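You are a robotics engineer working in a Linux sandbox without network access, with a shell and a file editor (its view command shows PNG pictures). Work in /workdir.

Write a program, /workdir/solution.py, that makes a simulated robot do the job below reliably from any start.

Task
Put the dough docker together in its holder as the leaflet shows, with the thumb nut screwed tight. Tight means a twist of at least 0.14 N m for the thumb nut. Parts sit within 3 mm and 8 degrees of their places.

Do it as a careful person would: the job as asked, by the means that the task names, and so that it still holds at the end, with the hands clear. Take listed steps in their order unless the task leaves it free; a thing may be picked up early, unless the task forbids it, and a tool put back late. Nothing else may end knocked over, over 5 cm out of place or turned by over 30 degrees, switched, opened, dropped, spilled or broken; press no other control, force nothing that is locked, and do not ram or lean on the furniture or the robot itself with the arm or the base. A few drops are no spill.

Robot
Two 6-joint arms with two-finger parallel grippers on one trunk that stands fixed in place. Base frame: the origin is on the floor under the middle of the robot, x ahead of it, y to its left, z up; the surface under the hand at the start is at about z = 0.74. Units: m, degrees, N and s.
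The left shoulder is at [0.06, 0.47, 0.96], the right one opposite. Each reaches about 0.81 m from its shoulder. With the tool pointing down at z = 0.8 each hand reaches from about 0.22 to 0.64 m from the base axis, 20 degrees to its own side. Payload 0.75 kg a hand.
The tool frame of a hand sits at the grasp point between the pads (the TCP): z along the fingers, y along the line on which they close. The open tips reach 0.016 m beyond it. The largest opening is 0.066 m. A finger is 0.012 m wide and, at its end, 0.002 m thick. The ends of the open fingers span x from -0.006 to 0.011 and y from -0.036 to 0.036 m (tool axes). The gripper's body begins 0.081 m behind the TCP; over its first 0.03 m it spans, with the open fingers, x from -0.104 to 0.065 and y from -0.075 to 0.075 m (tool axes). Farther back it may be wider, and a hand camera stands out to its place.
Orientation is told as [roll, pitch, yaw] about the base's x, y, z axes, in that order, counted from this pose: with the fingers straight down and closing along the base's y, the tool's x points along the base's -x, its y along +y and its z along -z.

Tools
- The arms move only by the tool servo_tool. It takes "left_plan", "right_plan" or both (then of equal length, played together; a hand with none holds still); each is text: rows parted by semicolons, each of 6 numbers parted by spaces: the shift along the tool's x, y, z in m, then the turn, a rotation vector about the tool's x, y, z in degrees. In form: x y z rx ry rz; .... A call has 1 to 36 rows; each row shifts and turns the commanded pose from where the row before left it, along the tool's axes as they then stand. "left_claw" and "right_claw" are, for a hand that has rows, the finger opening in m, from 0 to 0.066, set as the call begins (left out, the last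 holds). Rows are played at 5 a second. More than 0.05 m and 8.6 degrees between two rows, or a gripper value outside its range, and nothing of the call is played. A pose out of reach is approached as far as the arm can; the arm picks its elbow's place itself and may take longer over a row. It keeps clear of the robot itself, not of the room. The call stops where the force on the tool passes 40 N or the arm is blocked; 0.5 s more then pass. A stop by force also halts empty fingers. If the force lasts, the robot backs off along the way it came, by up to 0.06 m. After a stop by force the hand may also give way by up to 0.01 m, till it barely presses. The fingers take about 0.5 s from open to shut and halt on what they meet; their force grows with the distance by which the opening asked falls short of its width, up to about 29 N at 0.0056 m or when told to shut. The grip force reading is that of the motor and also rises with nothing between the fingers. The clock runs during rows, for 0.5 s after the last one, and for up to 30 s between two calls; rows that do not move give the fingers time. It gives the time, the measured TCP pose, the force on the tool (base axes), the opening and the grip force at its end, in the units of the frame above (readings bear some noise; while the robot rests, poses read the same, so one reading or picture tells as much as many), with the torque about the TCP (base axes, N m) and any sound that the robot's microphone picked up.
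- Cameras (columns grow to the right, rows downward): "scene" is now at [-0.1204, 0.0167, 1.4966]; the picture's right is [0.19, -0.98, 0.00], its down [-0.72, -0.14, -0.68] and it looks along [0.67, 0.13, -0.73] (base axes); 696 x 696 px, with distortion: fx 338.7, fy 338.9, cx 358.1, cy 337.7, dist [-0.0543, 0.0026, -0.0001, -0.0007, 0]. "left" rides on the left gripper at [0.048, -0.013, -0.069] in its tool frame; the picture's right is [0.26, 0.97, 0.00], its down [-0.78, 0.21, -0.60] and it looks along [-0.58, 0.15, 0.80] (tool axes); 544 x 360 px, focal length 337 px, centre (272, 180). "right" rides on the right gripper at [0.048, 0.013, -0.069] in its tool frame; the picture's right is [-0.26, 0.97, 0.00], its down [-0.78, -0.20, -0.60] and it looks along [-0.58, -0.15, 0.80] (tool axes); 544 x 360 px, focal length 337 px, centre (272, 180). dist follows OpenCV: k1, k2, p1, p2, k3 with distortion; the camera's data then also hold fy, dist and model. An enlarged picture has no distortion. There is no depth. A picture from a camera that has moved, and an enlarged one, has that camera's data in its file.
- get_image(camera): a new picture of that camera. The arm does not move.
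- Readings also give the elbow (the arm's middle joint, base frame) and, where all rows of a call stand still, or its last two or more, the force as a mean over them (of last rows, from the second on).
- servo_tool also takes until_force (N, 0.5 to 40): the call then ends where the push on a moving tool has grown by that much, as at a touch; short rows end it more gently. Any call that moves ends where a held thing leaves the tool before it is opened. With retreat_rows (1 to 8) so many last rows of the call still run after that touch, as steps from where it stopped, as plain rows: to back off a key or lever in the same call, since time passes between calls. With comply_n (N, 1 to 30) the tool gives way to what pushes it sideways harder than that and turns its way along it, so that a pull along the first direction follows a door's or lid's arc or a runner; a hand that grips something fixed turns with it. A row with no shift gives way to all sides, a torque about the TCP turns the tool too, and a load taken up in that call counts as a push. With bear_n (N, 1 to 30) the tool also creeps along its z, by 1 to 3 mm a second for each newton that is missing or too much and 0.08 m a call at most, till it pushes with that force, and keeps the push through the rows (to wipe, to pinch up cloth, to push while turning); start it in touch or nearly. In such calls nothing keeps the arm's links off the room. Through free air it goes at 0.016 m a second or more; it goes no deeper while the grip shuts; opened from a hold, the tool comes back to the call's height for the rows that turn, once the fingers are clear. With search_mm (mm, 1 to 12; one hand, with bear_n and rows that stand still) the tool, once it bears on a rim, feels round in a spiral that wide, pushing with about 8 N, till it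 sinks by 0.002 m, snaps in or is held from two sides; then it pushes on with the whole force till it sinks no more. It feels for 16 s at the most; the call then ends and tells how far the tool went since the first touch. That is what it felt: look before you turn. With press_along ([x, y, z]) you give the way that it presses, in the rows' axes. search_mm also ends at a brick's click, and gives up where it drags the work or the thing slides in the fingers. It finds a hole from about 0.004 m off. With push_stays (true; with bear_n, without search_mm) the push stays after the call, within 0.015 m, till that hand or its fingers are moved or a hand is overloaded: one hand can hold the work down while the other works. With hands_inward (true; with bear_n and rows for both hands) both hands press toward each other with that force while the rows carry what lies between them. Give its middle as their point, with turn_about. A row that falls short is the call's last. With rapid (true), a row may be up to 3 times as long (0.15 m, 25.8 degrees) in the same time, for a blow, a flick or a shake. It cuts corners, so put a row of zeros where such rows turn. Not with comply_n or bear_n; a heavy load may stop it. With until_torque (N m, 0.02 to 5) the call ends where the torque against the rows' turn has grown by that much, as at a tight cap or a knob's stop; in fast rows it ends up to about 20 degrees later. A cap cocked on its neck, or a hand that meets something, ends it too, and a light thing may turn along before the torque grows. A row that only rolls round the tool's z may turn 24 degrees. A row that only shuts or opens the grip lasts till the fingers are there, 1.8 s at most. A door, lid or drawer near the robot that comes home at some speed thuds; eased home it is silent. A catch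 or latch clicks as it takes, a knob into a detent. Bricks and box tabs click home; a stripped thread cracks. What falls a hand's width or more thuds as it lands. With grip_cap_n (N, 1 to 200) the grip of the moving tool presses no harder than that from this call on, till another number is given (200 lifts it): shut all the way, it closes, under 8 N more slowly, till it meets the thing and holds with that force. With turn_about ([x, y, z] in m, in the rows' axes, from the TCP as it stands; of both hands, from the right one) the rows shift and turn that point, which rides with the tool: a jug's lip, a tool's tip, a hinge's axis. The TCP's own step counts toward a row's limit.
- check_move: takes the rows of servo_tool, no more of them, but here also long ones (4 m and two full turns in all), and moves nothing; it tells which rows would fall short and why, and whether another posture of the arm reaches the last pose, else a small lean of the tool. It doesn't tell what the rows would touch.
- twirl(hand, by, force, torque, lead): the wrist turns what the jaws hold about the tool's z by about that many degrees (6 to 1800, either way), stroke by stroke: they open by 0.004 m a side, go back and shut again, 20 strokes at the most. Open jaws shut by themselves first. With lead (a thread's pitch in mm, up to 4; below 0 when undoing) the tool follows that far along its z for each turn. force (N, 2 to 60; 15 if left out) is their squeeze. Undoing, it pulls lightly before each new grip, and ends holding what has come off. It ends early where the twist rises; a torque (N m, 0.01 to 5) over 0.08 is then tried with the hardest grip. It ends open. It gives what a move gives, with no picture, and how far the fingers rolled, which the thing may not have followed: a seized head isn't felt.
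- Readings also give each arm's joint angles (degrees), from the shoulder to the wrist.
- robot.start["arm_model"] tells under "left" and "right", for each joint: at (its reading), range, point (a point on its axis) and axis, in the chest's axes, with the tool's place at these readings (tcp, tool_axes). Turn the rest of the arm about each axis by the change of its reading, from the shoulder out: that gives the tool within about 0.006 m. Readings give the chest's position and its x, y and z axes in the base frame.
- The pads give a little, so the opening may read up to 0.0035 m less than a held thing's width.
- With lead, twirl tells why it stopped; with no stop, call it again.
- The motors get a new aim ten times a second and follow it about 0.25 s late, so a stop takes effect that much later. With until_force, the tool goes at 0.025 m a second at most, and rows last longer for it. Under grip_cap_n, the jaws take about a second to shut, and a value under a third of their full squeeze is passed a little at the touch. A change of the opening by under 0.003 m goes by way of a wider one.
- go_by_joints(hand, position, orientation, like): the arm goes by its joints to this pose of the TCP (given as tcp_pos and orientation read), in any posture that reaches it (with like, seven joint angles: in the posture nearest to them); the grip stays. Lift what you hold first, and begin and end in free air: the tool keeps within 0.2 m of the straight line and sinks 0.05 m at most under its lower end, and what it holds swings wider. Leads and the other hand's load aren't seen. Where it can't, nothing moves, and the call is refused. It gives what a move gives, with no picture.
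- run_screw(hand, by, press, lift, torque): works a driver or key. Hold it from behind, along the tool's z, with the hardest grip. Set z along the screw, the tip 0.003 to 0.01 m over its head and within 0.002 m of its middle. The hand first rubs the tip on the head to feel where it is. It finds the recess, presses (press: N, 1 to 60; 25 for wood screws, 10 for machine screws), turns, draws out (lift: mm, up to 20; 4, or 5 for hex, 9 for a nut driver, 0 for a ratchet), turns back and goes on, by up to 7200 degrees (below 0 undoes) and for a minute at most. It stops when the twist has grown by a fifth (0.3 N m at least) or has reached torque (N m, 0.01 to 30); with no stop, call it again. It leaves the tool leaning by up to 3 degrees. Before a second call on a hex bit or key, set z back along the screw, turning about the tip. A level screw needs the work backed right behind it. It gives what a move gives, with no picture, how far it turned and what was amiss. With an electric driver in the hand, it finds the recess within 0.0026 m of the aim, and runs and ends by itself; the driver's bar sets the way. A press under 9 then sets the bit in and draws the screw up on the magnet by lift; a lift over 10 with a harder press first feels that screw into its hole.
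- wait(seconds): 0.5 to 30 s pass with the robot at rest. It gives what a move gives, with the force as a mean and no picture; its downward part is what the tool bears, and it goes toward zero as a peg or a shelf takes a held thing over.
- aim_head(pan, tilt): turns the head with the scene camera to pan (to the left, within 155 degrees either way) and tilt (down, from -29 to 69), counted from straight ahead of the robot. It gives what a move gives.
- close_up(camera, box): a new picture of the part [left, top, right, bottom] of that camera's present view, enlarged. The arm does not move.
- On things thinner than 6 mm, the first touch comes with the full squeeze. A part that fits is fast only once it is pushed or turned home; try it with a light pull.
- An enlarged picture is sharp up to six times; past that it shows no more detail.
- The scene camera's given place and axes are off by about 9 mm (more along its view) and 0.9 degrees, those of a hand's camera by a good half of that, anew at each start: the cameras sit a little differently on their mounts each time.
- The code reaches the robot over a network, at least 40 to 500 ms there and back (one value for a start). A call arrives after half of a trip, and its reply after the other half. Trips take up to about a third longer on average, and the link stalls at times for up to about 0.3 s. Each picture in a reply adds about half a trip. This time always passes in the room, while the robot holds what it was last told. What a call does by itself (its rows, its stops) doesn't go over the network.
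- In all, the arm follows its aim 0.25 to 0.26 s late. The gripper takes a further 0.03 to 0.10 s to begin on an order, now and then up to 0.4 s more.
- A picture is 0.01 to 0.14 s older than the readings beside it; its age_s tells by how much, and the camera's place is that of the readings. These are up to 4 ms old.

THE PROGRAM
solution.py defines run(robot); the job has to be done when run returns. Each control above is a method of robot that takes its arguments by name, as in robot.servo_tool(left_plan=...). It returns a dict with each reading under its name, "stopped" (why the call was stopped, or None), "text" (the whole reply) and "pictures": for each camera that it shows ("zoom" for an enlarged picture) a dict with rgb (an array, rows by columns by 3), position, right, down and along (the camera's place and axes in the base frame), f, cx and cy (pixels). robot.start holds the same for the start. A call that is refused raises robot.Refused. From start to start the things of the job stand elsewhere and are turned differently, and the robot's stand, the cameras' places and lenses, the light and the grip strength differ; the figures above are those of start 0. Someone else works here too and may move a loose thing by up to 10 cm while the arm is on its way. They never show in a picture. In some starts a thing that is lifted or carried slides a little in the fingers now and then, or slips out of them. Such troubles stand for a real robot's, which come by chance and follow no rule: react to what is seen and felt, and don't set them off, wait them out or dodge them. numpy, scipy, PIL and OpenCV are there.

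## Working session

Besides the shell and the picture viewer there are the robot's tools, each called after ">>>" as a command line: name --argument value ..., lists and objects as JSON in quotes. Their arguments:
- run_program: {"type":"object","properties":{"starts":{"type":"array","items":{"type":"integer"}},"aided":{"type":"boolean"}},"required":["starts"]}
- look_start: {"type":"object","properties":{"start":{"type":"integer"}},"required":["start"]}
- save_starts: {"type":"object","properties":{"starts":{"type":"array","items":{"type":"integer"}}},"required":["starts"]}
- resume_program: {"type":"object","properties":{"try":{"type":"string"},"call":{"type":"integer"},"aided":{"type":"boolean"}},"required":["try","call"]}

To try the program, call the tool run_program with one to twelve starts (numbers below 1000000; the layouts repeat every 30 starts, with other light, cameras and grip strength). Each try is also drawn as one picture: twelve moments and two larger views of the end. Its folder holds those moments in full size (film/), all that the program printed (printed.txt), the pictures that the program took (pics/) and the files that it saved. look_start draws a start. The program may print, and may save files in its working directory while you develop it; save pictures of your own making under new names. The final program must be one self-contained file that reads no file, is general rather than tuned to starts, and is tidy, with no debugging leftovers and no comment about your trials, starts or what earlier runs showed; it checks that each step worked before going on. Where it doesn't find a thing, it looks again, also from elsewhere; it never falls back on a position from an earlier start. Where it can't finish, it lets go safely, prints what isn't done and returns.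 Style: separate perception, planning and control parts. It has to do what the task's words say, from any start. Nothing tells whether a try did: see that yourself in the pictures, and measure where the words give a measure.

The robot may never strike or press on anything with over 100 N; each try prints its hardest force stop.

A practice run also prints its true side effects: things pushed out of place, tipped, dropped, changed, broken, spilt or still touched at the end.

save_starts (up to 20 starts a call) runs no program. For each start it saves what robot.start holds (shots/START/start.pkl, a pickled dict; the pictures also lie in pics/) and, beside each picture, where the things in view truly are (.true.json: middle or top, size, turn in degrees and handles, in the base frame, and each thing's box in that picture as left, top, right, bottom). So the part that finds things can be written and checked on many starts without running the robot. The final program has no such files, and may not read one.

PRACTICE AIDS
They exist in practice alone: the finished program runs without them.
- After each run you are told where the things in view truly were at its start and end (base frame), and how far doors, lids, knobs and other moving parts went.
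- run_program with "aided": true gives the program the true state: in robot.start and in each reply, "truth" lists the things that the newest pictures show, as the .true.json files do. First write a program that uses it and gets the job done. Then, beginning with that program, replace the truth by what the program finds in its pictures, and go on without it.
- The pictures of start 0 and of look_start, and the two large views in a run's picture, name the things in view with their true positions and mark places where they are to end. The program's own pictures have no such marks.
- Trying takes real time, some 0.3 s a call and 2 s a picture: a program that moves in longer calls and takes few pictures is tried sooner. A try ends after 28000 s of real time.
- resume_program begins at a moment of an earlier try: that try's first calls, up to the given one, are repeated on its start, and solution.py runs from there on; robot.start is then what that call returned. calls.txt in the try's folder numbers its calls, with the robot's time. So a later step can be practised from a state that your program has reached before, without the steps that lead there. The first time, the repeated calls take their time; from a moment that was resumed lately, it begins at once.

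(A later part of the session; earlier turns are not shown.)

```bash
cd /workdir; cat dev/src/24_cameras.py
```

```text
# ---- The cameras ---------------------------------------------------------------------

RECOGNISED = 0.5


def unless_tipped(fit, view, kind, place, doubt):
    """The fit of an upright part; but if one on its side or on its head explains the view clearly better, the fit of that."""
    if kind is WHEEL or (fit.support > 0.75 and kind is not NUT):
        return fit
    shape, ray = silhouette(kind), unit(place - view.pose.p)

    def fitter(pose):
        return fit_outline([view], shape, kind.channel, pose, [doubt] * 3 + [0.05, 0.05, 0.2], vec(2, 1.5, 1, 0.7, 0.7) * MM,
                           tolerance=0.4 * MM)

    def best(attitudes):
        guesses = [Pose(place + k * doubt * ray, axes) for k in (0, -0.6, 0.6) for axes in attitudes]
        return best_fit(slide_outline(view, shape, kind.channel, guesses, doubt, max(0.6 * MM, doubt / 14)), fitter, 0.95)

    headings = np.arange(0, 360 if kind is NUT else 180, 15) * DEG
    on_its_side = best([rot_z(heading) @ rot_y(90 * DEG) @ rot_z(kind.period / 2) for heading in headings])
    note("   tipped?", kind.name, round(fit.support, 2), round(on_its_side.support, 2), on_its_side.pose and (mm(on_its_side.pose.p - place), on_its_side.pose.axis.round(2))) if on_its_side.support > 0.55 else None  #DEV
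    show("tipped", view, shape, on_its_side.pose, None, "%.2f %.2f" % (fit.support, on_its_side.support))  #DEV
    if kind is not NUT:
        return on_its_side if on_its_side.support > max(fit.support + 0.25, 0.6) else fit
    upright, on_its_head = [best([rot_z(yaw) @ axes for yaw in kind.yaws]) for axes in (np.eye(3), TOOL_DOWN)]
    note("   head?", round(fit.support, 2), round(upright.support, 2), round(on_its_head.support, 2), on_its_head.groups) if on_its_head.support > 0.5 else None  #DEV
    if on_its_head.groups.get("bore", 0) > 0.55 and on_its_head.support > max(on_its_side.support, upright.support - 0.2, 0.65):
        return on_its_head
    return on_its_side if on_its_side.support > max(upright.support + 0.12, fit.support, 0.65) else fit


def zoom_box(view, pixel, half):
    """A box of the picture's shape that holds `half` pixels to each side of the pixel, as far as it can."""
    size = view.size * np.clip(2 * half / view.size[1], 1 / 6, 1)
    corner = np.clip(pixel - size / 2, 0, view.size - size)
    return [int(round(x)) for x in (*corner, *(corner + size))]


class SceneCamera:
    """The camera on the head. Its given place is corrected once a hand has found the holder."""

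    TILE = 180

    def __init__(self, link):
        self.link = link
        self.correction = ORIGIN

    def _view(self, picture):
        return View(picture, self.correction @ View.given_pose(picture))

    def aim(self, pan):
        self.link.order("aim_head", pan=float(pan / DEG), tilt=50.0)

    def whole(self):
        return self._view(self.link.order("get_image", camera="scene")["pictures"]["scene"])

    def close(self, whole, pixel, half):
        return self._view(self.link.order("close_up", camera="scene", box=zoom_box(whole, pixel, half))["pictures"]["zoom"])

    def tiles(self, whole, points):
        """Enlarged pictures that together show these points."""
        pixels = np.clip(whole.project(points), 0, whole.size)
        low, high = pixels.min(0), pixels.max(0)
        middles = [np.linspace(a + self.TILE / 2, b - self.TILE / 2, int(np.ceil((b - a - 40) / (self.TILE - 30))))
                   for a, b in zip(low, high)]
        return [self.close(whole, vec(*middle), self.TILE / 2) for middle in itertools.product(*middles)]

    def shown_count(self, holder, least, most):
        """How many parts the axle shows, of so many that it may bear."""
        whole, middle = self.whole(), holder.p + stack_height(least) * UP
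        view = self.close(whole, whole.project(middle), 0.08 * whole.scale(middle))
        return next((count for count in range(most, least, -1) if shows_on_axle(view, holder, count)), least)


class HandCamera:
    """Places in its views are as the arm's readings have them, so they are exact relative to the fingers."""

    def __init__(self, link, arm):
        self.link, self.arm = link, arm
        self.lens = link.start["pictures"][arm.hand]
        self.given_mount = self.mount = arm.pose.inverse() @ View.given_pose(self.lens)

    def _view(self, picture):
        view = View(picture, View.given_pose(picture) @ self.given_mount.inverse() @ self.mount)
        view.tool, view.opening = view.pose @ self.mount.inverse(), self.arm.opening
        return view

    def outlook(self, tool):
        """The camera's geometry with the tool at that pose."""
        view = View(self.lens, tool @ self.mount)
        view.tool, view.opening = tool, FULL_OPENING
        return view

    def whole(self):
        return self._view(self.link.order("get_image", camera=self.arm.hand)["pictures"][self.arm.hand])

    def close(self, point, radius):
        outlook = self.outlook(self.arm.pose)
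        box = zoom_box(outlook, outlook.project(point), radius * outlook.scale(point))
        return self._view(self.link.order("close_up", camera=self.arm.hand, box=box)["pictures"]["zoom"])

    def calibrate(self):
        """Find where the camera sits on the hand from the outline of the open fingers."""
        view = self.whole()
        view.pose = self.given_mount
        shape = fingers_shape(view.opening)
        guesses = [Pose(depth * view.pose.axis) for depth in np.arange(-18, 19, 3) * MM]
        guess = slide_outline(view, shape, "shade", guesses, 20 * MM, 0.4 * MM)[0]
        fit = fit_outline([view], shape, "shade", guess, [6 * MM] * 3 + [0.006] * 3, vec(3, 2, 1, 0.7, 0.7) * MM,
                          prior=ORIGIN, pivot=view.pose.p, tolerance=0.15 * MM)
        self.mount = fit.pose.inverse() @ self.given_mount
        return fit.support > 0.7

    def locate(self, kind, guess, doubt, yaw_known=True, hidden=None, any_way_up=False):
        """The pose of a part that lies within `doubt` of the guess, or None."""
        view, hidden = self.close(guess.p, kind.radius + kind.height / 3 + doubt), hidden or behind_fingers
        shape = part_shape(kind) if Part(kind, guess).upright else silhouette(kind)

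        def fitter(pose):
            return fit_outline([view], shape, kind.channel, pose, [doubt] * 3 + [0.07, 0.07, 0.2],
                               vec(2, 1.2, 0.7, 0.5, 0.5) * MM, hidden=hidden, tolerance=max(0.25 * MM, doubt / 40))

        ray = unit(guess.p - view.pose.p)
        yaws = [0] if yaw_known else kind.yaws
        guesses = [Pose(guess.p + k * doubt * ray, guess.R @ rot_z(yaw)) for k in (0, -0.6, 0.6) for yaw in yaws]
        fit = best_fit(slide_outline(view, shape, kind.channel, guesses, doubt, max(0.4 * MM, doubt / 20), hidden), fitter, 0.8)
        note("   fit", kind.name, round(fit.support, 2), fit.pose and (mm(fit.pose.p - guess.p), dg(fit.pose.axis[:2]), dg(wrap(fit.pose.yaw, kind.period or 0.001))), {k: round(v, 2) for k, v in fit.groups.items()})  #DEV
        show(kind.name[-6:], view, shape, fit.pose, hidden, "%.2f" % fit.support)  #DEV
        if any_way_up:
            fit = unless_tipped(fit, view, kind, guess.p, doubt)
        return fit.pose if fit.support > RECOGNISED else None

    def locate_tip(self, guess, doubt, bare):
        """The pose of the axle's tip, which lies within `doubt` of the guess, or None."""
        view, shape = self.close(guess, 2 * AXLE_RADIUS + doubt), axle_shape(bare)

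        def fitter(pose):
            return fit_outline([view], shape, "grey", pose, [12 * MM] * 3 + [0.05, 0.05, 0.001], vec(1, 1, 0.6, 0.4, 0.4) * MM,
                               hidden=behind_fingers, tolerance=0.15 * MM)

        guesses = [Pose(guess + k * min(doubt, 15 * MM) * unit(guess - view.pose.p)) for k in (0, -0.4, 0.4, -0.8, 0.8)]
        matches = [slide_outline(view, each, "grey", guesses, doubt, 0.25 * MM, behind_fingers, faint=3) for each in (shape, tip_shape)]
        fit = best_fit([pose for pair in zip(*matches) for pose in pair], fitter, 0.8, 10)
        note("   tip", round(fit.support, 2), fit.pose and (mm(fit.pose.p), mm(fit.pose.p - guess), dg(fit.pose.axis[:2])), {k: round(v, 2) for k, v in fit.groups.items()})  #DEV
        show("tip", view, shape, fit.pose, behind_fingers, "%.2f" % fit.support)  #DEV
        return fit.pose if fit.support > 0.6 and fit.groups.get("face", 0) > 0.45 else None

    def locate_top(self, tip, count, doubt):
        """The pose of the uppermost of so many parts under that tip, or None."""
        kind, bare = ASSEMBLY[count - 1], AXLE_TOP - stack_height(count)
        axle = Solid(Pose(tip.p - bare / 2 * tip.axis, tip.R), vec(5.5 * MM, 5.5 * MM, bare / 2), True)
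        return self.locate(kind, Pose(tip.p - top_drop(count) * tip.axis, tip.R), doubt, False, behind(axle))

    def locate_axle(self, guess, doubt, count):
        """The pose of the axle's tip, or None. Where the tip is faint, a part just under it will do."""
        tip = self.locate_tip(guess, doubt, AXLE_TOP - stack_height(count))
        if tip is None and count == len(STACK):
            top = self.locate_top(Pose(guess), count, doubt)
            return top and Pose(top.p + top_drop(count) * top.axis, turn_between(UP, top.axis))
        return tip

    def locate_stack(self, tip, count):
        """The tip's pose, refined by the uppermost of so many parts on the axle; None if that one does not show."""
        drop = top_drop(count)
        top = self.locate_top(tip, count, 5 * MM + 0.06 * drop) or self.locate_top(Pose(tip.p), count, 5 * MM + 0.16 * drop)
        note("   stack", count, top and mm(norm(tip.p - top.p) - drop))  #DEV
        if top is None or abs(norm(tip.p - top.p) - drop) > 8 * MM:
            return None
        axis = unit(drop * (tip.p - top.p) + 0.04 ** 2 * top.axis)
        ray = unit(tip.p - (self.arm.pose @ self.mount).p)
        return Pose(tip.p + 0.6 * ((top.p + drop * axis - tip.p) @ ray) * ray, turn_between(UP, axis))

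    def trued(self, place, upright):
        """Where the readings will have a seen place once the fingers are there.

        The hand truly leans some degrees against its readings, which shows in how upright things appear.
        """
        pivot = self.arm.pose.out(FINGER_END)
        return pivot + turn_between(upright, UP) @ (place - pivot)


def behind_fingers(view, pixels):
    """Which pixels of a hand camera's view the fingers cover."""
    covered = np.zeros(len(pixels), bool)
    for side in (1, -1) if view.tool is not None else ():
        corners = view.project(view.tool.out(finger_corners(view.opening, side)))
        covered |= inside_hull(corners, pixels, 0.4 * MM * view.scale(view.tool.p))
    return covered


def behind(solid):
    """A test for the pixels that the fingers or that solid cover."""
    def covered(view, pixels):
        return behind_fingers(view, pixels) | inside_hull(view.project(solid.corners()), pixels)
    return covered


def in_sight(view, points, solids=()):
    """Which points show in the view, with neither the fingers nor one of the solids before them."""
    pixels = view.project(points)
    clear = view.shows(pixels, 10) & (view.pose.into(points)[:, 2] > 0)
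    if view.tool is not None:
        clear[clear] = ~behind_fingers(view, pixels[clear])
    for solid in solids:
        corners = solid.corners()
        if clear.any() and view.pose.into(corners)[:, 2].min() > 0:
            clear[clear] = ~inside_hull(view.project(corners), pixels[clear])
    return clear


def inside_hull(corners, pixels, margin=0.0):
    hull = cv2.convexHull(corners.astype(np.float32), clockwise=False)[:, 0]
    along = unit(np.roll(hull, -1, 0) - hull)
    off = pixels[:, None] - hull
    return (along[:, 0] * off[..., 1] - along[:, 1] * off[..., 0] > -margin).all(1)
```

```bash
cd /workdir; cat dev/src/26_survey.py dev/src/54_survey.py dev/src/60_job.py
```

```text
# ---- Finding things anywhere on the table ----------------------------------------------

class Chart:
    """A view redrawn as the table seen from straight above; rows run along x and columns along y."""

    LOW, HIGH = vec(0.15, -0.75), vec(0.9, 0.75)

    def __init__(self, view, grain, height):
        self.grain, self.z = grain, TABLE_Z + height
        coarse = self._grid(self.LOW, self.HIGH, 0.02).reshape(-1, 3)
        shown = coarse[in_sight(view, coarse), :2]
        self.low, high = (shown.min(0) - 0.03, shown.max(0) + 0.03) if len(shown) else (self.LOW, self.LOW + 0.1)
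        points = self._grid(self.low, high, grain)
        pixels = view.project(points)
        self.valid = view.shows(pixels, 1) & (view.pose.into(points)[..., 2] > 0) & (points[..., 0] > self.LOW[0])
        self.rgb = sample(view.rgb, pixels).astype(np.float32)

    def _grid(self, low, high, grain):
        x, y = np.meshgrid(np.arange(low[0], high[0], grain), np.arange(low[1], high[1], grain), indexing="ij")
        return np.stack([x, y, np.full_like(x, self.z)], -1)

    def offsets(self, reach):
        """The x and y of a filter's cells about its middle."""
        steps = np.arange(-round(reach / self.grain), round(reach / self.grain) + 1) * self.grain
        return np.meshgrid(steps, steps, indexing="ij")

    @staticmethod
    def filtered(image, kernel):
        return cv2.filter2D(image, -1, (kernel / np.abs(kernel).sum()).astype(np.float32))

    def peaks(self, response, least, spacing, most=12):
        """The places and cells where the response peaks, the strongest first."""
        response = np.where(self.valid, response, 0)
        cells = np.argwhere((response > least) & (response == maximum_filter(response, int(2 * spacing / self.grain))))
        cells = sorted(map(tuple, cells), key=lambda cell: -response[cell])[:most]
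        return [(np.r_[self.low + self.grain * vec(*cell), self.z], cell) for cell in cells]

    def standing_out(self, image, inner, outer):
        """By how much a disc exceeds the ring around it, in at least three of the ring's quarters."""
        x, y = self.offsets(outer + 5 * MM)
        radius = np.hypot(x, y)
        ring = (radius > outer) & (radius < outer + 5 * MM)
        quarters = [self.filtered(image, ring & (a * x >= 0) & (b * y >= 0)) for a in (1, -1) for b in (1, -1)]
        return self.filtered(image, radius < inner) - np.sort(quarters, 0)[2]

    def candidates(self, kind):
        """For each place at which a part of that kind may lie, some poses that it may have."""
        r, g, b = self.rgb.transpose(2, 0, 1)
        light = np.log(self.rgb.max(-1) + 25)
        if kind is WHEEL:
            x, y = self.offsets(kind.radius)
            pins = (np.hypot(x, y) > HUB_RADIUS + 3 * MM) & (np.hypot(x, y) < kind.radius - MM)
            waves = [wave(12 * np.arctan2(y, x)) for wave in (np.cos, np.sin)]
            waves = [self.filtered(light, pins * (wave - wave[pins].mean())) for wave in waves]
            spread = np.sqrt(np.maximum(self.filtered(light ** 2, pins) - self.filtered(light, pins) ** 2, 0))
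            return [[Pose(place, rot_z((np.arctan2(waves[1][cell], waves[0][cell]) + half) / 12)) for half in (0, np.pi)]
                    for place, cell in self.peaks(np.hypot(*waves) / (spread + 0.02), 0.4, 0.03)]
        if kind is NUT:
            peaks = self.peaks(self.standing_out(-light, 12 * MM, 21 * MM), 0.5, 0.02)
            return [[Pose(place, rot_z(yaw)) for yaw in kind.yaws] for place, _ in peaks]
        colour = (r - np.maximum(g, b) if kind is BUSH else b - r) / (r + g + b + 60)
        return [[Pose(place)] for place, _ in self.peaks(self.standing_out(colour, kind.radius, kind.radius + 6 * MM), 0.06, 0.02)]


def holder_guesses(view):
    """Poses at which the holder's dark plate may lie, the likeliest first."""
    chart = Chart(view, 3 * MM, 8 * MM)
    dark = -np.log(chart.rgb.max(-1) + 25)
    x, y = chart.offsets(0.15)
    found = []
    for yaw in np.arange(0, 180, 10) * DEG:
        u, v = x * np.cos(yaw) + y * np.sin(yaw), y * np.cos(yaw) - x * np.sin(yaw)
        inside = [chart.filtered(dark, (np.abs(u - k * 0.075) < 0.036) & (np.abs(v) < 0.03)) for k in (-1, 0, 1)]
        around = [chart.filtered(dark, (np.abs(s * u - 0.135) < 0.012) & (np.abs(v) < 0.03)) for s in (1, -1)]
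        around += [chart.filtered(dark, (np.abs(s * v - 0.052) < 0.01) & (np.abs(u) < 0.11)) for s in (1, -1)]
        response = np.min(inside, 0) - np.sort(around, 0)[2]
        found += [(response[cell], place, yaw) for place, cell in chart.peaks(response, 0.15, 0.05, 3)]
    return [Pose(vec(*place[:2], TABLE_Z), rot_z(yaw + half)) @ Pose(-79.5 * MM * EX)
            for _, place, yaw in sorted(found, key=lambda item: -item[0])[:4] for half in (0, np.pi)]


def fit_holder(view, guesses, doubt, tilt_doubt):
    def fitter(pose):
        return fit_outline([view], holder_shape, "shade", pose, [doubt] * 3 + [tilt_doubt, tilt_doubt, 0.1],
                           vec(8, 5, 3, 2, 1.5) * MM, hidden=behind_fingers, tolerance=0.8 * MM)
    return best_fit(slide_outline(view, holder_shape, "shade", guesses, doubt, 1.5 * MM, behind_fingers), fitter)


def fit_leaflet(view, holder):
    """The leaflet stands behind the holder and faces the robot."""
    def fitter(pose):
        return fit_outline([view], leaflet_shape, "grey", pose, (0.05, 0.05, 0.005, 0.01, 0.03, 0.1),
                           vec(15, 10, 6, 4) * MM, tolerance=2 * MM)
    guesses = [Pose(holder.p + vec(0.22, aside, 0), rot_z(yaw * DEG)) for aside in (-0.15, 0, 0.15) for yaw in range(-15, 16, 5)]
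    return best_fit(slide_outline(view, leaflet_shape, "grey", guesses, 0.1, 4 * MM, faint=4), fitter, 0.92)


def shows_on_axle(view, holder, count):
    """Whether a view from the side shows the last of so many parts at its place."""
    kind, top = ASSEMBLY[count - 1], holder.p + stack_height(count) * UP
    shape, hidden = part_shape(kind), behind(Solid.post(top, AXLE_RADIUS + MM, AXLE_TOP - stack_height(count)))

    def fitter(pose):
        return fit_outline([view], shape, kind.channel, pose, [4 * MM] * 3 + [0.02, 0.02, 0.15], vec(1.5, 1, 1) * MM,
                           hidden=hidden, tolerance=0.5 * MM)

    guesses = [Pose(top - kind.height / 2 * UP, rot_z(yaw)) for yaw in kind.yaws]
    fit = best_fit(slide_outline(view, shape, kind.channel, guesses, 6 * MM, 0.6 * MM, hidden), fitter, 0.8, 4)
    note("   on axle", count, round(fit.support, 2))  #DEV
    show("stack", view, shape, fit.pose, hidden, "%.2f" % fit.support)  #DEV
    return fit.support > 0.55


def on_table(view, pose, height=0.0):
    """The upright pose that lies on the same line of sight, so high above the table."""
    ray = pose.p - view.pose.p
    return Pose(view.pose.p + ray * (TABLE_Z + height - view.pose.p[2]) / ray[2], rot_z(pose.yaw))


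def spot_parts(view, solids):
    """The parts that a view shows on the table where the solids do not hide them, each with its fit's support."""
    chart, spotted = Chart(view, MM, 8 * MM), []
    for kind in KINDS:
        shape = part_shape(kind)

        def fitter(pose):
            return fit_outline([view], shape, kind.channel, pose, vec(6 * MM, 6 * MM, 8 * MM, 0.04, 0.04, 0.15),
                               vec(2, 1.5, 1, 1) * MM, hidden=behind_fingers, tolerance=0.5 * MM)

        for guesses in chart.candidates(kind):
            if not in_sight(view, guesses[0].p[None], solids)[0]:
                continue
            guesses = [on_table(view, guess, kind.height / 2) for guess in guesses]
            fit = best_fit(slide_outline(view, shape, kind.channel, guesses, 8 * MM, 0.7 * MM, behind_fingers), fitter, 0.8, 3)
            fit = unless_tipped(fit, view, kind, guesses[0].p, 8 * MM)
            if fit.support > RECOGNISED:
                part = Part(kind, fit.pose).on_table()
                place = on_table(view, fit.pose, part.pose.p[2] - TABLE_Z).p
                spotted.append((fit.support, Part(kind, Pose(place, part.pose.R))))
    return spotted


def distinct(spotted):
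    """The parts, the best seen first, without those that were spotted twice."""
    parts = []
    for _, part in sorted(spotted, key=lambda item: -item[0]):
        if all(norm(part.pose.p - other.pose.p) > 18 * MM for other in parts):
            parts.append(part)
    return parts


# ---- Looking over the table ----------------------------------------------------------------

class Surveyor:
    """Fills the world with what the head's camera and the hands' cameras show."""

    def __init__(self, link, world, hands):
        self.world, self.hands = world, hands
        self.scene = SceneCamera(link)

    def work(self, hand):
        """Get the other arm out of this one's way."""
        for other in self.hands.values():
            if other is not hand:
                other.park()
        return hand

    def find_holder(self):
        for pan in (0, 25, -25):
            self.scene.aim(pan * DEG)
            whole = self.scene.whole()
            guesses = holder_guesses(whole)
            fit = fit_holder(whole, guesses, 12 * MM, 0.015) if guesses else None
            note("holder", fit and (round(fit.support, 2), mm(fit.pose.p)))  #DEV
            if fit and fit.support > 0.6:
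                return fit.pose
        raise Trouble("the holder is not to be seen")

    def anchor(self):
        """Find the holder and the leaflet, and bring the head's camera into line with the arms' readings."""
        world, scene = self.world, self.scene
        scene.correction, world.holder = ORIGIN, None
        rough = self.find_holder()
        scene.aim(np.arctan2(rough.p[1], rough.p[0] + 0.1))
        whole = scene.whole()
        view = scene.close(whole, whole.project(rough.out(vec(80, 0, 80) * MM)), 0.16 * whole.scale(rough.p))
        seen, leaflet = fit_holder(view, [rough], 15 * MM, 0.012), fit_leaflet(whole, rough)
        note("anchor", round(seen.support, 2), round(leaflet.support, 2))  #DEV
        if seen.support < 0.6 or leaflet.support < 0.6:
            raise Trouble("the holder or its leaflet can't be made out")
        world.holder, world.leaflet, given = on_table(view, seen.pose), on_table(whole, leaflet.pose), whole.pose
        try:
            for find_place in (self.holder_by_hand, self.axle_by_hand):
                world.holder = Pose(vec(*find_place()[:2], TABLE_Z), world.holder.R)
                scene.correction = world.holder @ seen.pose.inverse()
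                whole.pose = scene.correction @ given
                world.leaflet = on_table(whole, scene.correction @ leaflet.pose)
                note("holder", mm(world.holder.p), dg(world.holder.yaw), "leaflet", mm(world.leaflet.p), dg(world.leaflet.yaw))  #DEV
        except Trouble:
            world.holder = None
            raise

    def axle_by_hand(self):
        """The axle's place as the hands that reach it find it from close by."""
        tip = self.world.tip
        for hand in self.hands.values():
            planner = hand.planner
            station = cheapest(planner.station(BUSH, tilt, tip, planner.HEADINGS) for tilt in planner.THREADING_TILTS)
            if station:
                with suppress(Trouble):
                    hand.first_sight = station, self.work(hand).sight_axle(BUSH, station.heading, station.tilt)
        places = [hand.first_sight[1].p for hand in self.hands.values() if hand.first_sight]
        if not places:
            raise Trouble("no hand finds the axle")
        return np.mean(places, 0)

    def holder_by_hand(self):
        """The holder's place as a hand finds it from above."""
        holder = self.world.holder
        marks = holder.out(vec(*itertools.product((-60, 80, 220), (-60, 60), (0,)), (0, 0, 193)) * MM)
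        options = sorted(self.lookouts(holder.p), key=lambda option: norm((option[1].p - holder.p)[:2])
                         - in_sight(option[0].camera.outlook(option[1]), marks).mean())
        for hand, pose in options[:30:10]:
            self.work(hand).travel(pose, FULL_OPENING)
            seen = self.holder_in(hand.camera.whole())
            if seen:
                return hand.camera.trued(seen.p, seen.axis)
        raise Trouble("no hand finds the holder")

    def holder_in(self, view):
        """The holder's pose in a hand camera's view, or None."""
        holder = self.world.holder
        if in_sight(view, holder.out(vec((0, 0, 0), (80, 0, 0), (160, 0, 0)) * MM)).sum() < 2:
            return None
        guesses = [Pose(holder.p + k * UP, holder.R @ rot_z(yaw * DEG)) for k in (0, -0.015, 0.015) for yaw in (0, -5, 5)]
        fit = fit_holder(view, guesses, 0.06, 0.06)
        note("   holder by hand", round(fit.support, 2), fit.pose and (mm(fit.pose.p), dg(fit.pose.axis[:2])))  #DEV
        show("holder", view, holder_shape, fit.pose, behind_fingers, "%.2f" % fit.support)  #DEV
        return fit.pose if fit.support > 0.63 else None

    def holder_yaw(self, hand):
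        """The holder's yaw as the readings of a hand have it where it now stands."""
        holder, seen = self.world.holder, self.holder_in(hand.camera.whole())
        note("   holder yaw", seen and dg(wrap(seen.yaw - holder.yaw)))  #DEV
        return seen.yaw if seen and abs(wrap(seen.yaw - holder.yaw)) < 8 * DEG else holder.yaw

    def lookouts(self, middle):
        return [(hand, pose) for hand in self.hands.values() for pose in hand.planner.lookouts(middle, self.world.solids())]

    def table_points(self):
        """Places on the table at which a loose part may lie."""
        world = self.world
        x, y = np.meshgrid(np.arange(0.2, 0.78, 0.015), world.holder.p[1] + np.arange(-0.42, 0.39, 0.015))
        points = np.c_[x.ravel(), y.ravel(), np.full(x.size, TABLE_Z + 8 * MM)]
        return points[np.min([solid.distance(points) for solid in world.fixtures()], 0) > 12 * MM]

    def count_stack(self, most):
        """See from the side how many parts are on the axle, which may bear so many by now."""
        world = self.world
        self.work(None)
        world.count = world.confirmed = self.scene.shown_count(world.holder, world.confirmed, most)
        note("stack shows", world.count, "of", most)  #DEV

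    def survey(self):
        """Find the missing parts: first with the head's camera, then with a hand's where that could not see."""
        world = self.world
        self.work(None)
        if world.holder is None:
            self.anchor()
            self.work(None)
        whole, points, hiding = self.scene.whole(), self.table_points(), world.fixtures() + [DECK]
        known, world.parts = world.parts, []
        world.enter(distinct([item for view in self.scene.tiles(whole, points) for item in spot_parts(view, world.fixtures())]))
        world.enter([part for part in known if not clearly_seen(whole, part.pose.p[None], hiding)[0]])
        doubt = np.where(clearly_seen(whole, points, hiding), 0.03, 1.0)
        doubt *= np.exp(-np.maximum(np.linalg.norm(points - world.holder.p, axis=1) - 0.2, 0) / 0.15)
        for _ in range(8):
            note("survey", *[world.missing(kind) for kind in KINDS])  #DEV
            if world.complete:
                return
            self.search(points, doubt)

    def search(self, points, doubt):
        """Look with a hand from where most of the doubtful places show, and lower the doubt about those."""
        world, hiding = self.world, self.world.fixtures() + [DECK]
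        likeliest = np.argsort(-doubt * self.hands["left"].planner.random.uniform(0.5, 1, len(doubt)))[:200]
        options = self.lookouts(points[likeliest[0]]) + self.lookouts(world.holder.p)[::3]
        hand, pose = max(options, key=lambda o: doubt[likeliest] @ in_sight(o[0].camera.outlook(o[1]), points[likeliest], hiding))
        self.work(hand).travel(pose, FULL_OPENING)
        view = hand.camera.whole()
        seen = self.holder_in(view)
        if seen:
            view.pose, view.tool = [world.holder @ seen.inverse() @ pose for pose in (view.pose, view.tool)]
        parts = distinct(spot_parts(view, world.fixtures()))
        offsets = [known.pose.p - part.pose.p for part in parts for known in world.parts
                   if known.kind is part.kind and norm(known.pose.p - part.pose.p) < 30 * MM]
        offset = np.median(offsets, 0) if offsets and not seen else 0
        world.enter([Part(part.kind, part.pose.shifted(offset)) for part in parts], 0 if seen or offsets else 35 * MM)
        doubt[clearly_seen(view, points, hiding)] *= 0.05


def clearly_seen(view, points, solids):
    """Which places show in the view with enough around them to make out a part."""
    return np.all([in_sight(view, points + 18 * MM * offset, solids) for offset in (0, EX, -EX, EY, -EY)], 0)


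# ======================================================================================
# The job
# ======================================================================================

class Job:
    """Takes one step after another, and looks over the table anew whenever one has not worked out."""

    MOST_TROUBLES = 8

    def __init__(self, robot):
        self.link = Link(robot)
        self.world = World()
        self.hands = {name: Hand(self.link, name, self.world) for name in HANDS}
        self.surveyor = Surveyor(self.link, self.world, self.hands)
        self.strategy = Strategy(self.world, {name: hand.planner for name, hand in self.hands.items()})
        self.last_hand = self.driver = None
        self.prepared = self.tight = False
        self.setbacks = (Trouble, robot.Refused)

    def hand(self, name):
        self.last_hand = name
        return self.surveyor.work(self.hands[name])

    def prepare(self):
        """Park the arms, and find each camera's place on its hand against a plain background."""
        for hand in self.hands.values():
            hand.arm.synchronise()
            calibrated = hand.camera.calibrate()
            hand.park()
            if not calibrated and not hand.camera.calibrate():
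                raise Trouble(f"the {hand.name} camera does not show the fingers")
        self.prepared = True

    def step(self):
        for part in self.world.parts:
            move = self.strategy.tidying(part)
            note("tidy", part.kind.name, mm(part.pose.p), type(move).__name__, round(move.cost, 1), mm(move.shift if isinstance(move, Drag) else move.spot)) if move else None  #DEV
            if isinstance(move, Drag):
                return self.hand(move.hand).drag(part, move)
            if isinstance(move, Relay):
                self.hand(move.grasp.hand).take(part, move.grasp)
                return self.hand(move.grasp.hand).put_down(move.spot, move.placing)
        transfer = self.strategy.next_transfer(self.last_hand)
        if transfer is None:
            self.world.parts = [part for part in self.world.parts if part.kind is not ASSEMBLY[self.world.count]]
            raise Trouble(f"there is no {ASSEMBLY[self.world.count].name} to be had")
        hand, station, kind = self.hand(transfer.grasp.hand), transfer.station, transfer.part.kind
        note("=== part", self.world.count, kind.name, mm(transfer.part.pose.p), hand.name, "heading", dg(transfer.grasp.heading), "tilt", dg(station.tilt), "station", dg(station.heading), dg(station.stroke), "cost", round(transfer.cost, 1))  #DEV
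        headings = NutDriver.headings_of(station) if kind is NUT else [station.heading]
        tips = [hand.sight_axle(kind, heading, station.tilt) for heading in headings]
        if self.world.confirmed < self.world.count:
            return self.surveyor.count_stack(self.world.count)
        yaw = self.surveyor.holder_yaw(hand) if kind is WHEEL else None
        hand.take(transfer.part, transfer.grasp)
        if kind is NUT:
            self.driver = NutDriver(hand, station, tips)
            self.driver.start()
        else:
            hand.thread(tips[0], station, yaw)

    def empty_hands(self):
        """Put down what a hand still holds. What it has lost over the axle may have slid down it."""
        world = self.world
        for hand in self.hands.values():
            if hand.load is None:
                continue
            part = Part(hand.load.kind, hand.arm.pose @ hand.load.pose)
            if hand.still_holds():
                relay = self.strategy.relay_with(part, replace(hand.grasp, cost=0))
                if relay is None:
                    raise Trouble(f"there is no place to put the {part.kind.name} down")
                hand.put_down(relay.spot, relay.placing)
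            else:
                hand.load = None
                if part.kind is not NUT and norm((part.pose.p - world.tip)[:2]) < 30 * MM:
                    self.surveyor.count_stack(world.count + 1)

    def advance(self):
        if not self.prepared:
            return self.prepare()
        if self.world.count == len(ASSEMBLY):
            self.driver.screw()
            self.tight = True
            return
        self.empty_hands()
        if not self.world.complete:
            self.surveyor.survey()
        self.step()

    def do(self):
        """Work till the nut is tight, or till one step has failed too often."""
        troubles, reached = 0, 0
        while not self.tight:
            try:
                self.advance()
            except self.setbacks as trouble:
                note("TROUBLE", trouble)  #DEV
                print(f"Setback with {self.world.count} parts on: {trouble}.")
                troubles = troubles + 1 if self.world.count <= reached else 1
                reached = max(reached, self.world.count)
                if troubles == self.MOST_TROUBLES:
                    raise

    def straighten(self):
        """Have a hand that saw the bare axle set the frame upright again."""
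        hands = [hand for hand in self.hands.values() if hand.first_sight]
        with suppress(*self.setbacks):
            self.hands[self.last_hand].leave_nut()
            self.hand(min(hands, key=lambda hand: hand.first_sight[0].cost).name).straighten()

    def withdraw(self):
        """Put down whatever is held and take both hands clear of the work."""
        with suppress(*self.setbacks):
            if self.world.count == len(ASSEMBLY):
                self.hands[self.last_hand].leave_nut()
            self.empty_hands()
        for hand in self.hands.values():
            for _ in range(3):
                with suppress(*self.setbacks):
                    hand.park()

    def remainder(self):
        """What is still to do, in words."""
        left = [kind.name for kind in ASSEMBLY[self.world.count:]]
        return (f"put on the {', '.join(left)}; " if left else "") + "tighten the thumb nut"


def run(robot):
    job = Job(robot)
    try:
        job.do()
        job.straighten()
        print("Done: the docker is put together and its thumb nut is tight.")
    except job.setbacks as trouble:
        print(f"Not done, as {trouble}. Still to do: {job.remainder()}.")
    job.withdraw()
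```

```bash
cd /workdir; cat dev/src/52_hand.py
```

```text
# ---- What a hand can do ------------------------------------------------------------------

GRIP_FORCE = 12.0
HUB_GRIP_FORCE = 20.0
LIGHTEST_GRIP = 1.0


class Hand:
    """An arm with its camera and its planner. `load` is the part in its fingers, posed in the tool's frame."""

    def __init__(self, link, name, world):
        self.name, self.world = name, world
        self.arm = Arm(link, name)
        self.camera = HandCamera(link, self.arm)
        self.planner = Planner(name, self.arm.kinematics, self.camera.mount)
        self.resting = vec(25 if name == "left" else -25, 0, 92, 0, 80, 0) * DEG
        self.load = self.grasp = None
        self.tip_place = self.tip_axes = self.first_sight = None

    def travel_joints(self, goal, opening=None, without=None):
        spheres = hand_spheres(max(self.arm.opening, opening or 0))
        if self.load:
            spheres = np.vstack([spheres, load_spheres(self.load)])
        way = self.planner.route(self.arm.joints, goal, spheres, self.world.solids(without))
        if way is None:
            raise Trouble(f"the {self.name} arm has no clear way")
        self.arm.go_through(way, opening=opening, rest=1)

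    def travel(self, pose, opening=None, without=None):
        self.travel_joints(self.arm.kinematics.inverse(self.planner.within_reach(pose)), opening, without)

    def go(self, pose, speed=0.1, **options):
        self.arm.go_straight(self.planner.within_reach(pose), speed, **options)

    def settle(self, pose, tolerance, point=FINGER_END, **options):
        return self.arm.settle(self.planner.within_reach(pose), tolerance, point, **options)

    def park(self):
        if np.abs(self.arm.joints - self.resting).max() > 5 * DEG:
            self.travel_joints(self.resting, None if self.load else FULL_OPENING)

    def see(self, part, doubt, yaw_known=True, any_way_up=False):
        """The part as the camera finds it near its supposed pose, or None."""
        guess = Pose(part.pose.p) if any_way_up and not part.upright else part.pose
        pose = self.camera.locate(part.kind, guess, doubt, yaw_known, any_way_up=any_way_up)
        seen = pose and Part(part.kind, pose)
        return Part(part.kind, Pose(self.camera.trued(pose.p, pose.axis), pose.R)) if seen and seen.upright else seen

    def find(self, part):
        """The part as seen from above it. If it lies elsewhere, the world is told where, or that it is gone."""
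        seen = self.see(part, 16 * MM, yaw_known=False, any_way_up=True)
        if seen and norm((seen.pose.p - part.pose.p)[:2]) < 18 * MM and seen.lies_like(part):
            return seen
        self.world.parts.remove(part)
        others = [other for other in distinct(spot_parts(self.camera.whole(), self.world.fixtures())) if other.kind is part.kind]
        others.sort(key=lambda other: norm(other.pose.p - part.pose.p))
        self.world.enter([seen.on_table(), *others] if seen else others, 35 * MM)
        raise Trouble(f"the {part.kind.name} is not where it was")

    def see_closely(self, part):
        seen = self.see(part, 5 * MM) or self.see(part, 12 * MM, yaw_known=False)
        if seen is None:
            raise Trouble(f"the {part.kind.name} can't be made out from close by")
        return seen

    def take(self, part, grasp):
        """Take a part from the table and lift it."""
        kind, rise = part.kind, near_rise(part.kind) * UP
        self.planner.failures.append((part.pose.p, grasp.heading))
        hover = grasp_pose(kind, part.pose.p, tool_axes(grasp.heading, grasp.tilt)).shifted(rise + grasp.back)
        self.travel(hover, self.planner.widest_opening(hover, grasp_opening(kind), self.world.solids(part)), part)
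        seen = self.find(part)
        if kind is WHEEL:
            grasp = self.planner.squared(Part(kind, Pose(part.pose.p, seen.pose.R)), grasp, self.world.solids(part))
            note("   squared", dg(grasp.heading), dg(wrap(grasp.heading - seen.pose.yaw - 15 * DEG, WHEEL.period)))  #DEV
        axes, upright = tool_axes(grasp.heading, grasp.tilt), seen.pose.axis
        at = grasp_pose(kind, seen.pose.p, levelled(axes, upright))
        try:
            for _ in range(3):
                self.settle(at.shifted(rise), 2.5 * MM, opening=grasp_opening(kind))
                seen = self.see_closely(seen)
                upright = unit(upright + seen.pose.axis)
                at = grasp_pose(kind, seen.pose.p, levelled(axes, upright))
                if self.reach_pins(at) if kind is WHEEL else self.reach_down(at):
                    break
            else:
                raise Trouble(f"the fingers don't get down to the {kind.name}")
            self.close_on(Part(kind, Pose(seen.pose.p, turn_between(seen.pose.axis, upright) @ seen.pose.R)),
                          HUB_GRIP_FORCE if kind is WHEEL else GRIP_FORCE)
            self.grasp = grasp
            self.world.parts.remove(part)
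            self.planner.failures.pop()
        finally:
            self.go(at.shifted(rise), 0.06)
            self.go(at.shifted(rise + grasp.back))

    def reach_down(self, pose):
        """Lower the open fingers to the pose, or till they just touch the table; tell whether they are there."""
        miss = self.settle(pose, 1 * MM)
        if self.arm.push > TOUCHING - 2:
            self.go(pose.shifted((miss[2] + 0.8 * MM) * UP), 0.03, rest=1)
            miss = self.arm.pose.p - pose.p
            note("   eased", mm(miss), self.arm.reading("force"))  #DEV
        return norm(miss[:2]) < 3 * MM and miss[2] < 5.5 * MM

    def reach_pins(self, pose):
        """Lower the open fingers till they rest between a wheel's pins; tell whether they are there."""
        miss = self.settle(pose, 1 * MM)
        for depth in np.arange(1.5, 4.6, 1.5) * MM:
            if self.arm.push > TOUCHING - 2:
                break
            self.go(pose.shifted(-depth * UP), 0.03, rest=1)
            miss = self.arm.pose.p - pose.p
            note("   deeper", mm(depth), mm(miss), self.arm.reading("force"))  #DEV
        return norm(miss[:2]) < 3 * MM and miss[2] < 3.5 * MM

    def close_on(self, part, force):
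        """Shut the fingers on a part that lies between them."""
        self.arm.grip(0, force, rest=5)
        note("   grip", part.kind.name, mm(self.arm.opening), self.arm.reading("gripper_force"), self.arm.reading("force"))  #DEV
        if not self.holds(part.kind):
            self.arm.grip(grasp_opening(part.kind))
            raise Trouble(f"the fingers have not got the {part.kind.name}")
        held = self.arm.pose.inverse() @ part.pose
        self.load = Part(part.kind, Pose(held.p * vec(1, 0, 1), turn_between(held.axis, unit(held.axis * vec(1, 0, 1))) @ held.R))

    def holds(self, kind):
        return abs(self.arm.opening - kind.grip_width) < 4.5 * MM

    def still_holds(self):
        """Give the fingers time to shut, and tell whether the load is still between them."""
        self.arm.grip(0)
        return self.holds(self.load.kind)

    def check_load(self):
        """See how the part sits in the fingers now."""
        kind, tool = self.load.kind, self.arm.pose
        expected = tool @ self.load.pose
        for doubt in (4 * MM, 12 * MM) if self.holds(kind) else ():
            seen = self.camera.locate(kind, expected, doubt, yaw_known=False)
            if seen and angle_between(seen.axis, expected.axis) < 15 * DEG:
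                self.load = Part(kind, tool.inverse() @ seen)
                return
        raise Trouble(f"the {kind.name} has slipped")

    def let_go(self):
        self.arm.grip(min(grasp_opening(self.load.kind) + 4 * MM, FULL_OPENING), GRIP_FORCE, rest=3)
        self.load = None

    def let_slip(self):
        """Ease the grip till the load slips out, as fingers that spring open would set it spinning."""
        self.arm.grip(0, LIGHTEST_GRIP, rest=2)
        self.arm.grip(self.arm.opening + 0.6 * MM, rest=2)

    def holding(self, foot, axes):
        """The tool's pose, turned about as `axes`, that stands the load on that point and along its axis."""
        axes = turn_between(axes @ self.load.pose.axis, foot.axis) @ axes
        return Pose(foot.p - axes @ self.load.foot, axes)

    def put_down(self, spot, placing):
        """Stand the load on the table."""
        kind = self.load.kind
        at = self.holding(Pose(vec(*spot[:2], TABLE_Z)), tool_axes(placing.heading, placing.tilt))
        rise = near_rise(kind) * UP
        self.travel(at.shifted(rise + placing.back))
        if not self.holds(kind):
            raise Trouble(f"the {kind.name} has slipped")
        self.go(at.shifted(rise))
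        for height in np.arange(6, -13, -2.5) * MM:
            self.go(at.shifted(height * UP), 0.03, rest=1)
            note("   lower", mm(height), mm(self.arm.pose.p - at.p), self.arm.reading("force"))  #DEV
            if self.arm.push > TOUCHING - 2 and self.arm.pose.p[2] > at.p[2] + height + MM:
                break
        placed, here = self.arm.pose @ self.load.pose, self.arm.pose
        self.go(here.shifted(1 * MM * UP), 0.03, rest=1)
        self.let_go()
        self.go(here.shifted(rise), 0.06, rest=1)
        self.note_place(Part(kind, placed), 8 * MM, here.shifted(rise + placing.back))

    def note_place(self, part, doubt, retreat):
        """Tell the world where a part has come to lie, and draw back from it; give the part."""
        seen = self.see(part, doubt, yaw_known=False, any_way_up=True)
        self.go(retreat)
        if seen is None:
            raise Trouble(f"the {part.kind.name} is not where it was left")
        self.world.parts.append(seen.on_table())
        return seen

    def drag(self, part, drag):
        """Move a part along the table with one fingertip, or topple one that lies tipped."""
        rise = touch_rise(part) * UP
        self.planner.failures.append((part.pose.p, drag.heading))
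        self.travel(drag.pose(part).shifted(rise + drag.back), FULL_OPENING, part)
        seen = self.find(part)
        at = drag.pose(seen)
        try:
            self.settle(at.shifted(rise), 1.5 * MM, drag.corner)
            seen = self.see_closely(seen)
            at = drag.pose(seen)
            self.settle(at.shifted(part.upright * MM * UP), 1 * MM, drag.corner)
        except Trouble:
            self.go(at.shifted(rise))
            self.go(at.shifted(rise + drag.back))
            raise
        self.world.parts.remove(part)
        start = at.shifted(part.upright * -(2 if part.kind is NUT else 6) * MM * UP)
        end = start.shifted(drag.shift + part.upright * 0.3 * norm(drag.lead[:2]) * unit(drag.shift))
        try:
            self.go(end, 0.03, via=[self.planner.within_reach(start)], rest=1)
            note("   dragged", mm(self.arm.pose.p - at.p - drag.shift), self.arm.reading("force"))  #DEV
        finally:
            end = self.arm.pose
            self.go(end.shifted(1.5 * rise), 0.04, rest=1)
        moved = self.note_place(Part(part.kind, seen.pose.shifted(drag.shift * LEVEL)), 16 * MM, end.shifted(HOVER / 2 * UP))
        if not part.upright and moved.lies_like(part):
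            raise Trouble(f"the {part.kind.name} has not toppled")
        self.planner.failures.pop()

    def stand_at(self, pose):
        """Bring the open hand to a pose over the axle."""
        turning = np.abs(self.arm.kinematics.inverse(pose) - self.arm.joints).max()
        if norm(self.arm.pose.p - pose.p) > 60 * MM or turning > 70 * DEG:
            self.travel(pose.shifted(15 * MM * UP), FULL_OPENING)
        self.go(pose, opening=FULL_OPENING, rest=1)

    def sight_axle(self, kind, heading, tilt):
        """Find the axle's tip with the empty hand standing as it will with the part; at need, first from farther off."""
        world, axes = self.world, tool_axes(heading, tilt)
        guess, afar = (world.tip, True) if self.tip_place is None else (self.tip_place, False)
        self.planner.failures.append((world.tip, heading))
        for _ in range(5):
            stand = grasp_pose(kind, guess + (kind.height / 2 + 6 * MM) * UP, axes)
            self.stand_at(stand.shifted(afar * 40 * MM * unit((stand @ self.camera.mount).p - guess)))
            tip = self.camera.locate_axle(guess, (30 if afar else 12) * MM, world.count)
            if tip is None and afar:
                break
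            if tip and not afar and norm(tip.p - guess) < 5 * MM:
                self.planner.failures.pop()
                return self.check_stack(tip)
            guess, afar = (tip.p, False) if tip else (guess, True)
        self.tip_place = None
        raise Trouble("the axle's tip can't be made out")

    def check_stack(self, tip):
        """See whether the latest part has gone all the way down; give the tip's pose as the readings will have it."""
        refined = self.camera.locate_stack(tip, self.world.count) if self.world.count else None
        if refined:
            tip, self.world.confirmed = refined, self.world.count
        if refined or not self.world.count:
            self.tip_axes = tip.R
        elif self.tip_axes is not None:
            tip = Pose(tip.p, self.tip_axes)
        self.tip_place = self.camera.trued(tip.p, tip.axis)
        note("   axle", mm(self.tip_place), dg(tip.axis[:2]), "q", dg(self.arm.joints))  #DEV
        return Pose(self.tip_place, tip.R)

    def under(self, tip):
        """How far under the tip the load's foot is, and how far beside the axle."""
        off = self.arm.pose.out(self.load.foot) - tip.p
        return -off[2], norm(off[:2])

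    def sink(self, tip, seat, depth):
        """Lower the load step by step till it is so far under the tip or is held up."""
        for _ in range(5):
            self.go(seat.shifted(-min(max(self.under(tip)[0], 0) + 7 * MM, depth) * UP), 0.025, rest=1)
            note("   on tip", mm(self.arm.pose.out(self.load.foot) - tip.p), self.arm.reading("force"))  #DEV
            if self.under(tip)[0] > depth - 2 * MM or self.arm.push > TOUCHING:
                return

    def is_on_axle(self, tip):
        """Whether the load is on the axle. One that has missed it is held up, or else gives way in the fingers."""
        if self.load.kind is NUT:
            return self.under(tip)[1] < 4.5 * MM
        if self.under(tip)[0] > 7 * MM:
            self.check_load()
        depth, beside = self.under(tip)
        note("   on axle", mm(depth), mm(beside))  #DEV
        return depth > 7 * MM and beside < 5 * MM

    def set_on_tip(self, tip, station):
        """Bring the load over the axle and start it on the tip; give the pose at which it meets the tip.

        A touch may shift the frame. The nut would not show a miss, so it gets one try for each sighting of the tip.
        """
        kind, axes = self.load.kind, tool_axes(station.heading, station.tilt)
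        self.travel(self.holding(tip, axes).shifted(25 * MM * UP))
        for _ in range(1 if kind is NUT else 3):
            self.check_load()
            seat = self.holding(tip, axes)
            with suppress(Trouble):
                self.settle(seat.shifted(6.5 * MM * UP), 1 * MM, self.load.foot, slack=2.5 * MM)
                self.sink(tip, seat, (4.5 if kind is NUT else 12) * MM)
                if self.is_on_axle(tip):
                    return seat
            self.go(seat.shifted(25 * MM * UP), 0.05, rest=1)
        self.planner.failures.append((self.world.tip, station.heading))
        raise Trouble(f"the {kind.name} does not go on the axle")

    def thread(self, tip, station, yaw):
        """Slide the load down the axle and let it go; a wheel is turned on the way so that a pin has that yaw."""
        world, kind = self.world, self.load.kind
        seat = self.set_on_tip(tip, station)
        if kind is WHEEL:
            note("   pins off", dg(wrap(yaw - (seat @ self.load.pose).yaw, kind.period)))  #DEV
            seat = seat.turned(rot_z(wrap(yaw - (seat @ self.load.pose).yaw, kind.period)), tip.p)
        room = AXLE_TOP - stack_height(world.count) - 3 * MM
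        try:
            depth = self.planner.guided_depth(seat.shifted(world.tip - tip.p), room, world.fixtures())
            self.go(seat.shifted(-depth * UP), 0.05)
            note("   down", mm(self.arm.pose.p - seat.p), self.arm.reading("force"), mm(self.arm.opening))  #DEV
            if kind is WHEEL:
                self.let_slip()
        finally:
            self.let_go()
            world.count += 1
            self.go(seat.shifted(6 * MM * UP), 0.08)

    def straighten(self):
        """The frame has play in its holder. Draw it upright by the nut, to where the bare tip was first seen."""
        station, tip = self.first_sight
        home = Part(NUT, tip.shifted((NUT.height / 2 - THREAD_END) * UP))
        at = grasp_pose(NUT, home.pose.p, tool_axes(station.heading, station.tilt))
        self.stand_at(at.shifted(12 * MM * UP))
        for _ in range(4):
            nut = self.see(home, 7 * MM, yaw_known=False)
            note("   lean", nut and mm(nut.pose.p - home.pose.p))  #DEV
            if nut is None or norm((nut.pose.p - home.pose.p)[:2]) < 1.3 * MM:
                return
            self.settle(at.shifted((nut.pose.p - home.pose.p) * LEVEL), 1.5 * MM, opening=grasp_opening(NUT), slack=2 * MM)
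            self.close_on(nut, GRIP_FORCE)
            shift = (home.pose.p - self.arm.pose.out(self.load.pose.p)) * LEVEL
            self.settle(self.arm.pose.shifted(shift), 0.8 * MM, self.load.pose.p, slack=2 * MM)
            self.let_go()

    def leave_nut(self):
        if self.load:
            self.let_go()
        self.go(self.arm.pose.shifted(20 * MM * UP), 0.06)


def levelled(axes, upright):
    """Tool axes that stand to a seen upright direction as the given ones do to the vertical."""
    return turn_between(UP, upright) @ axes
```

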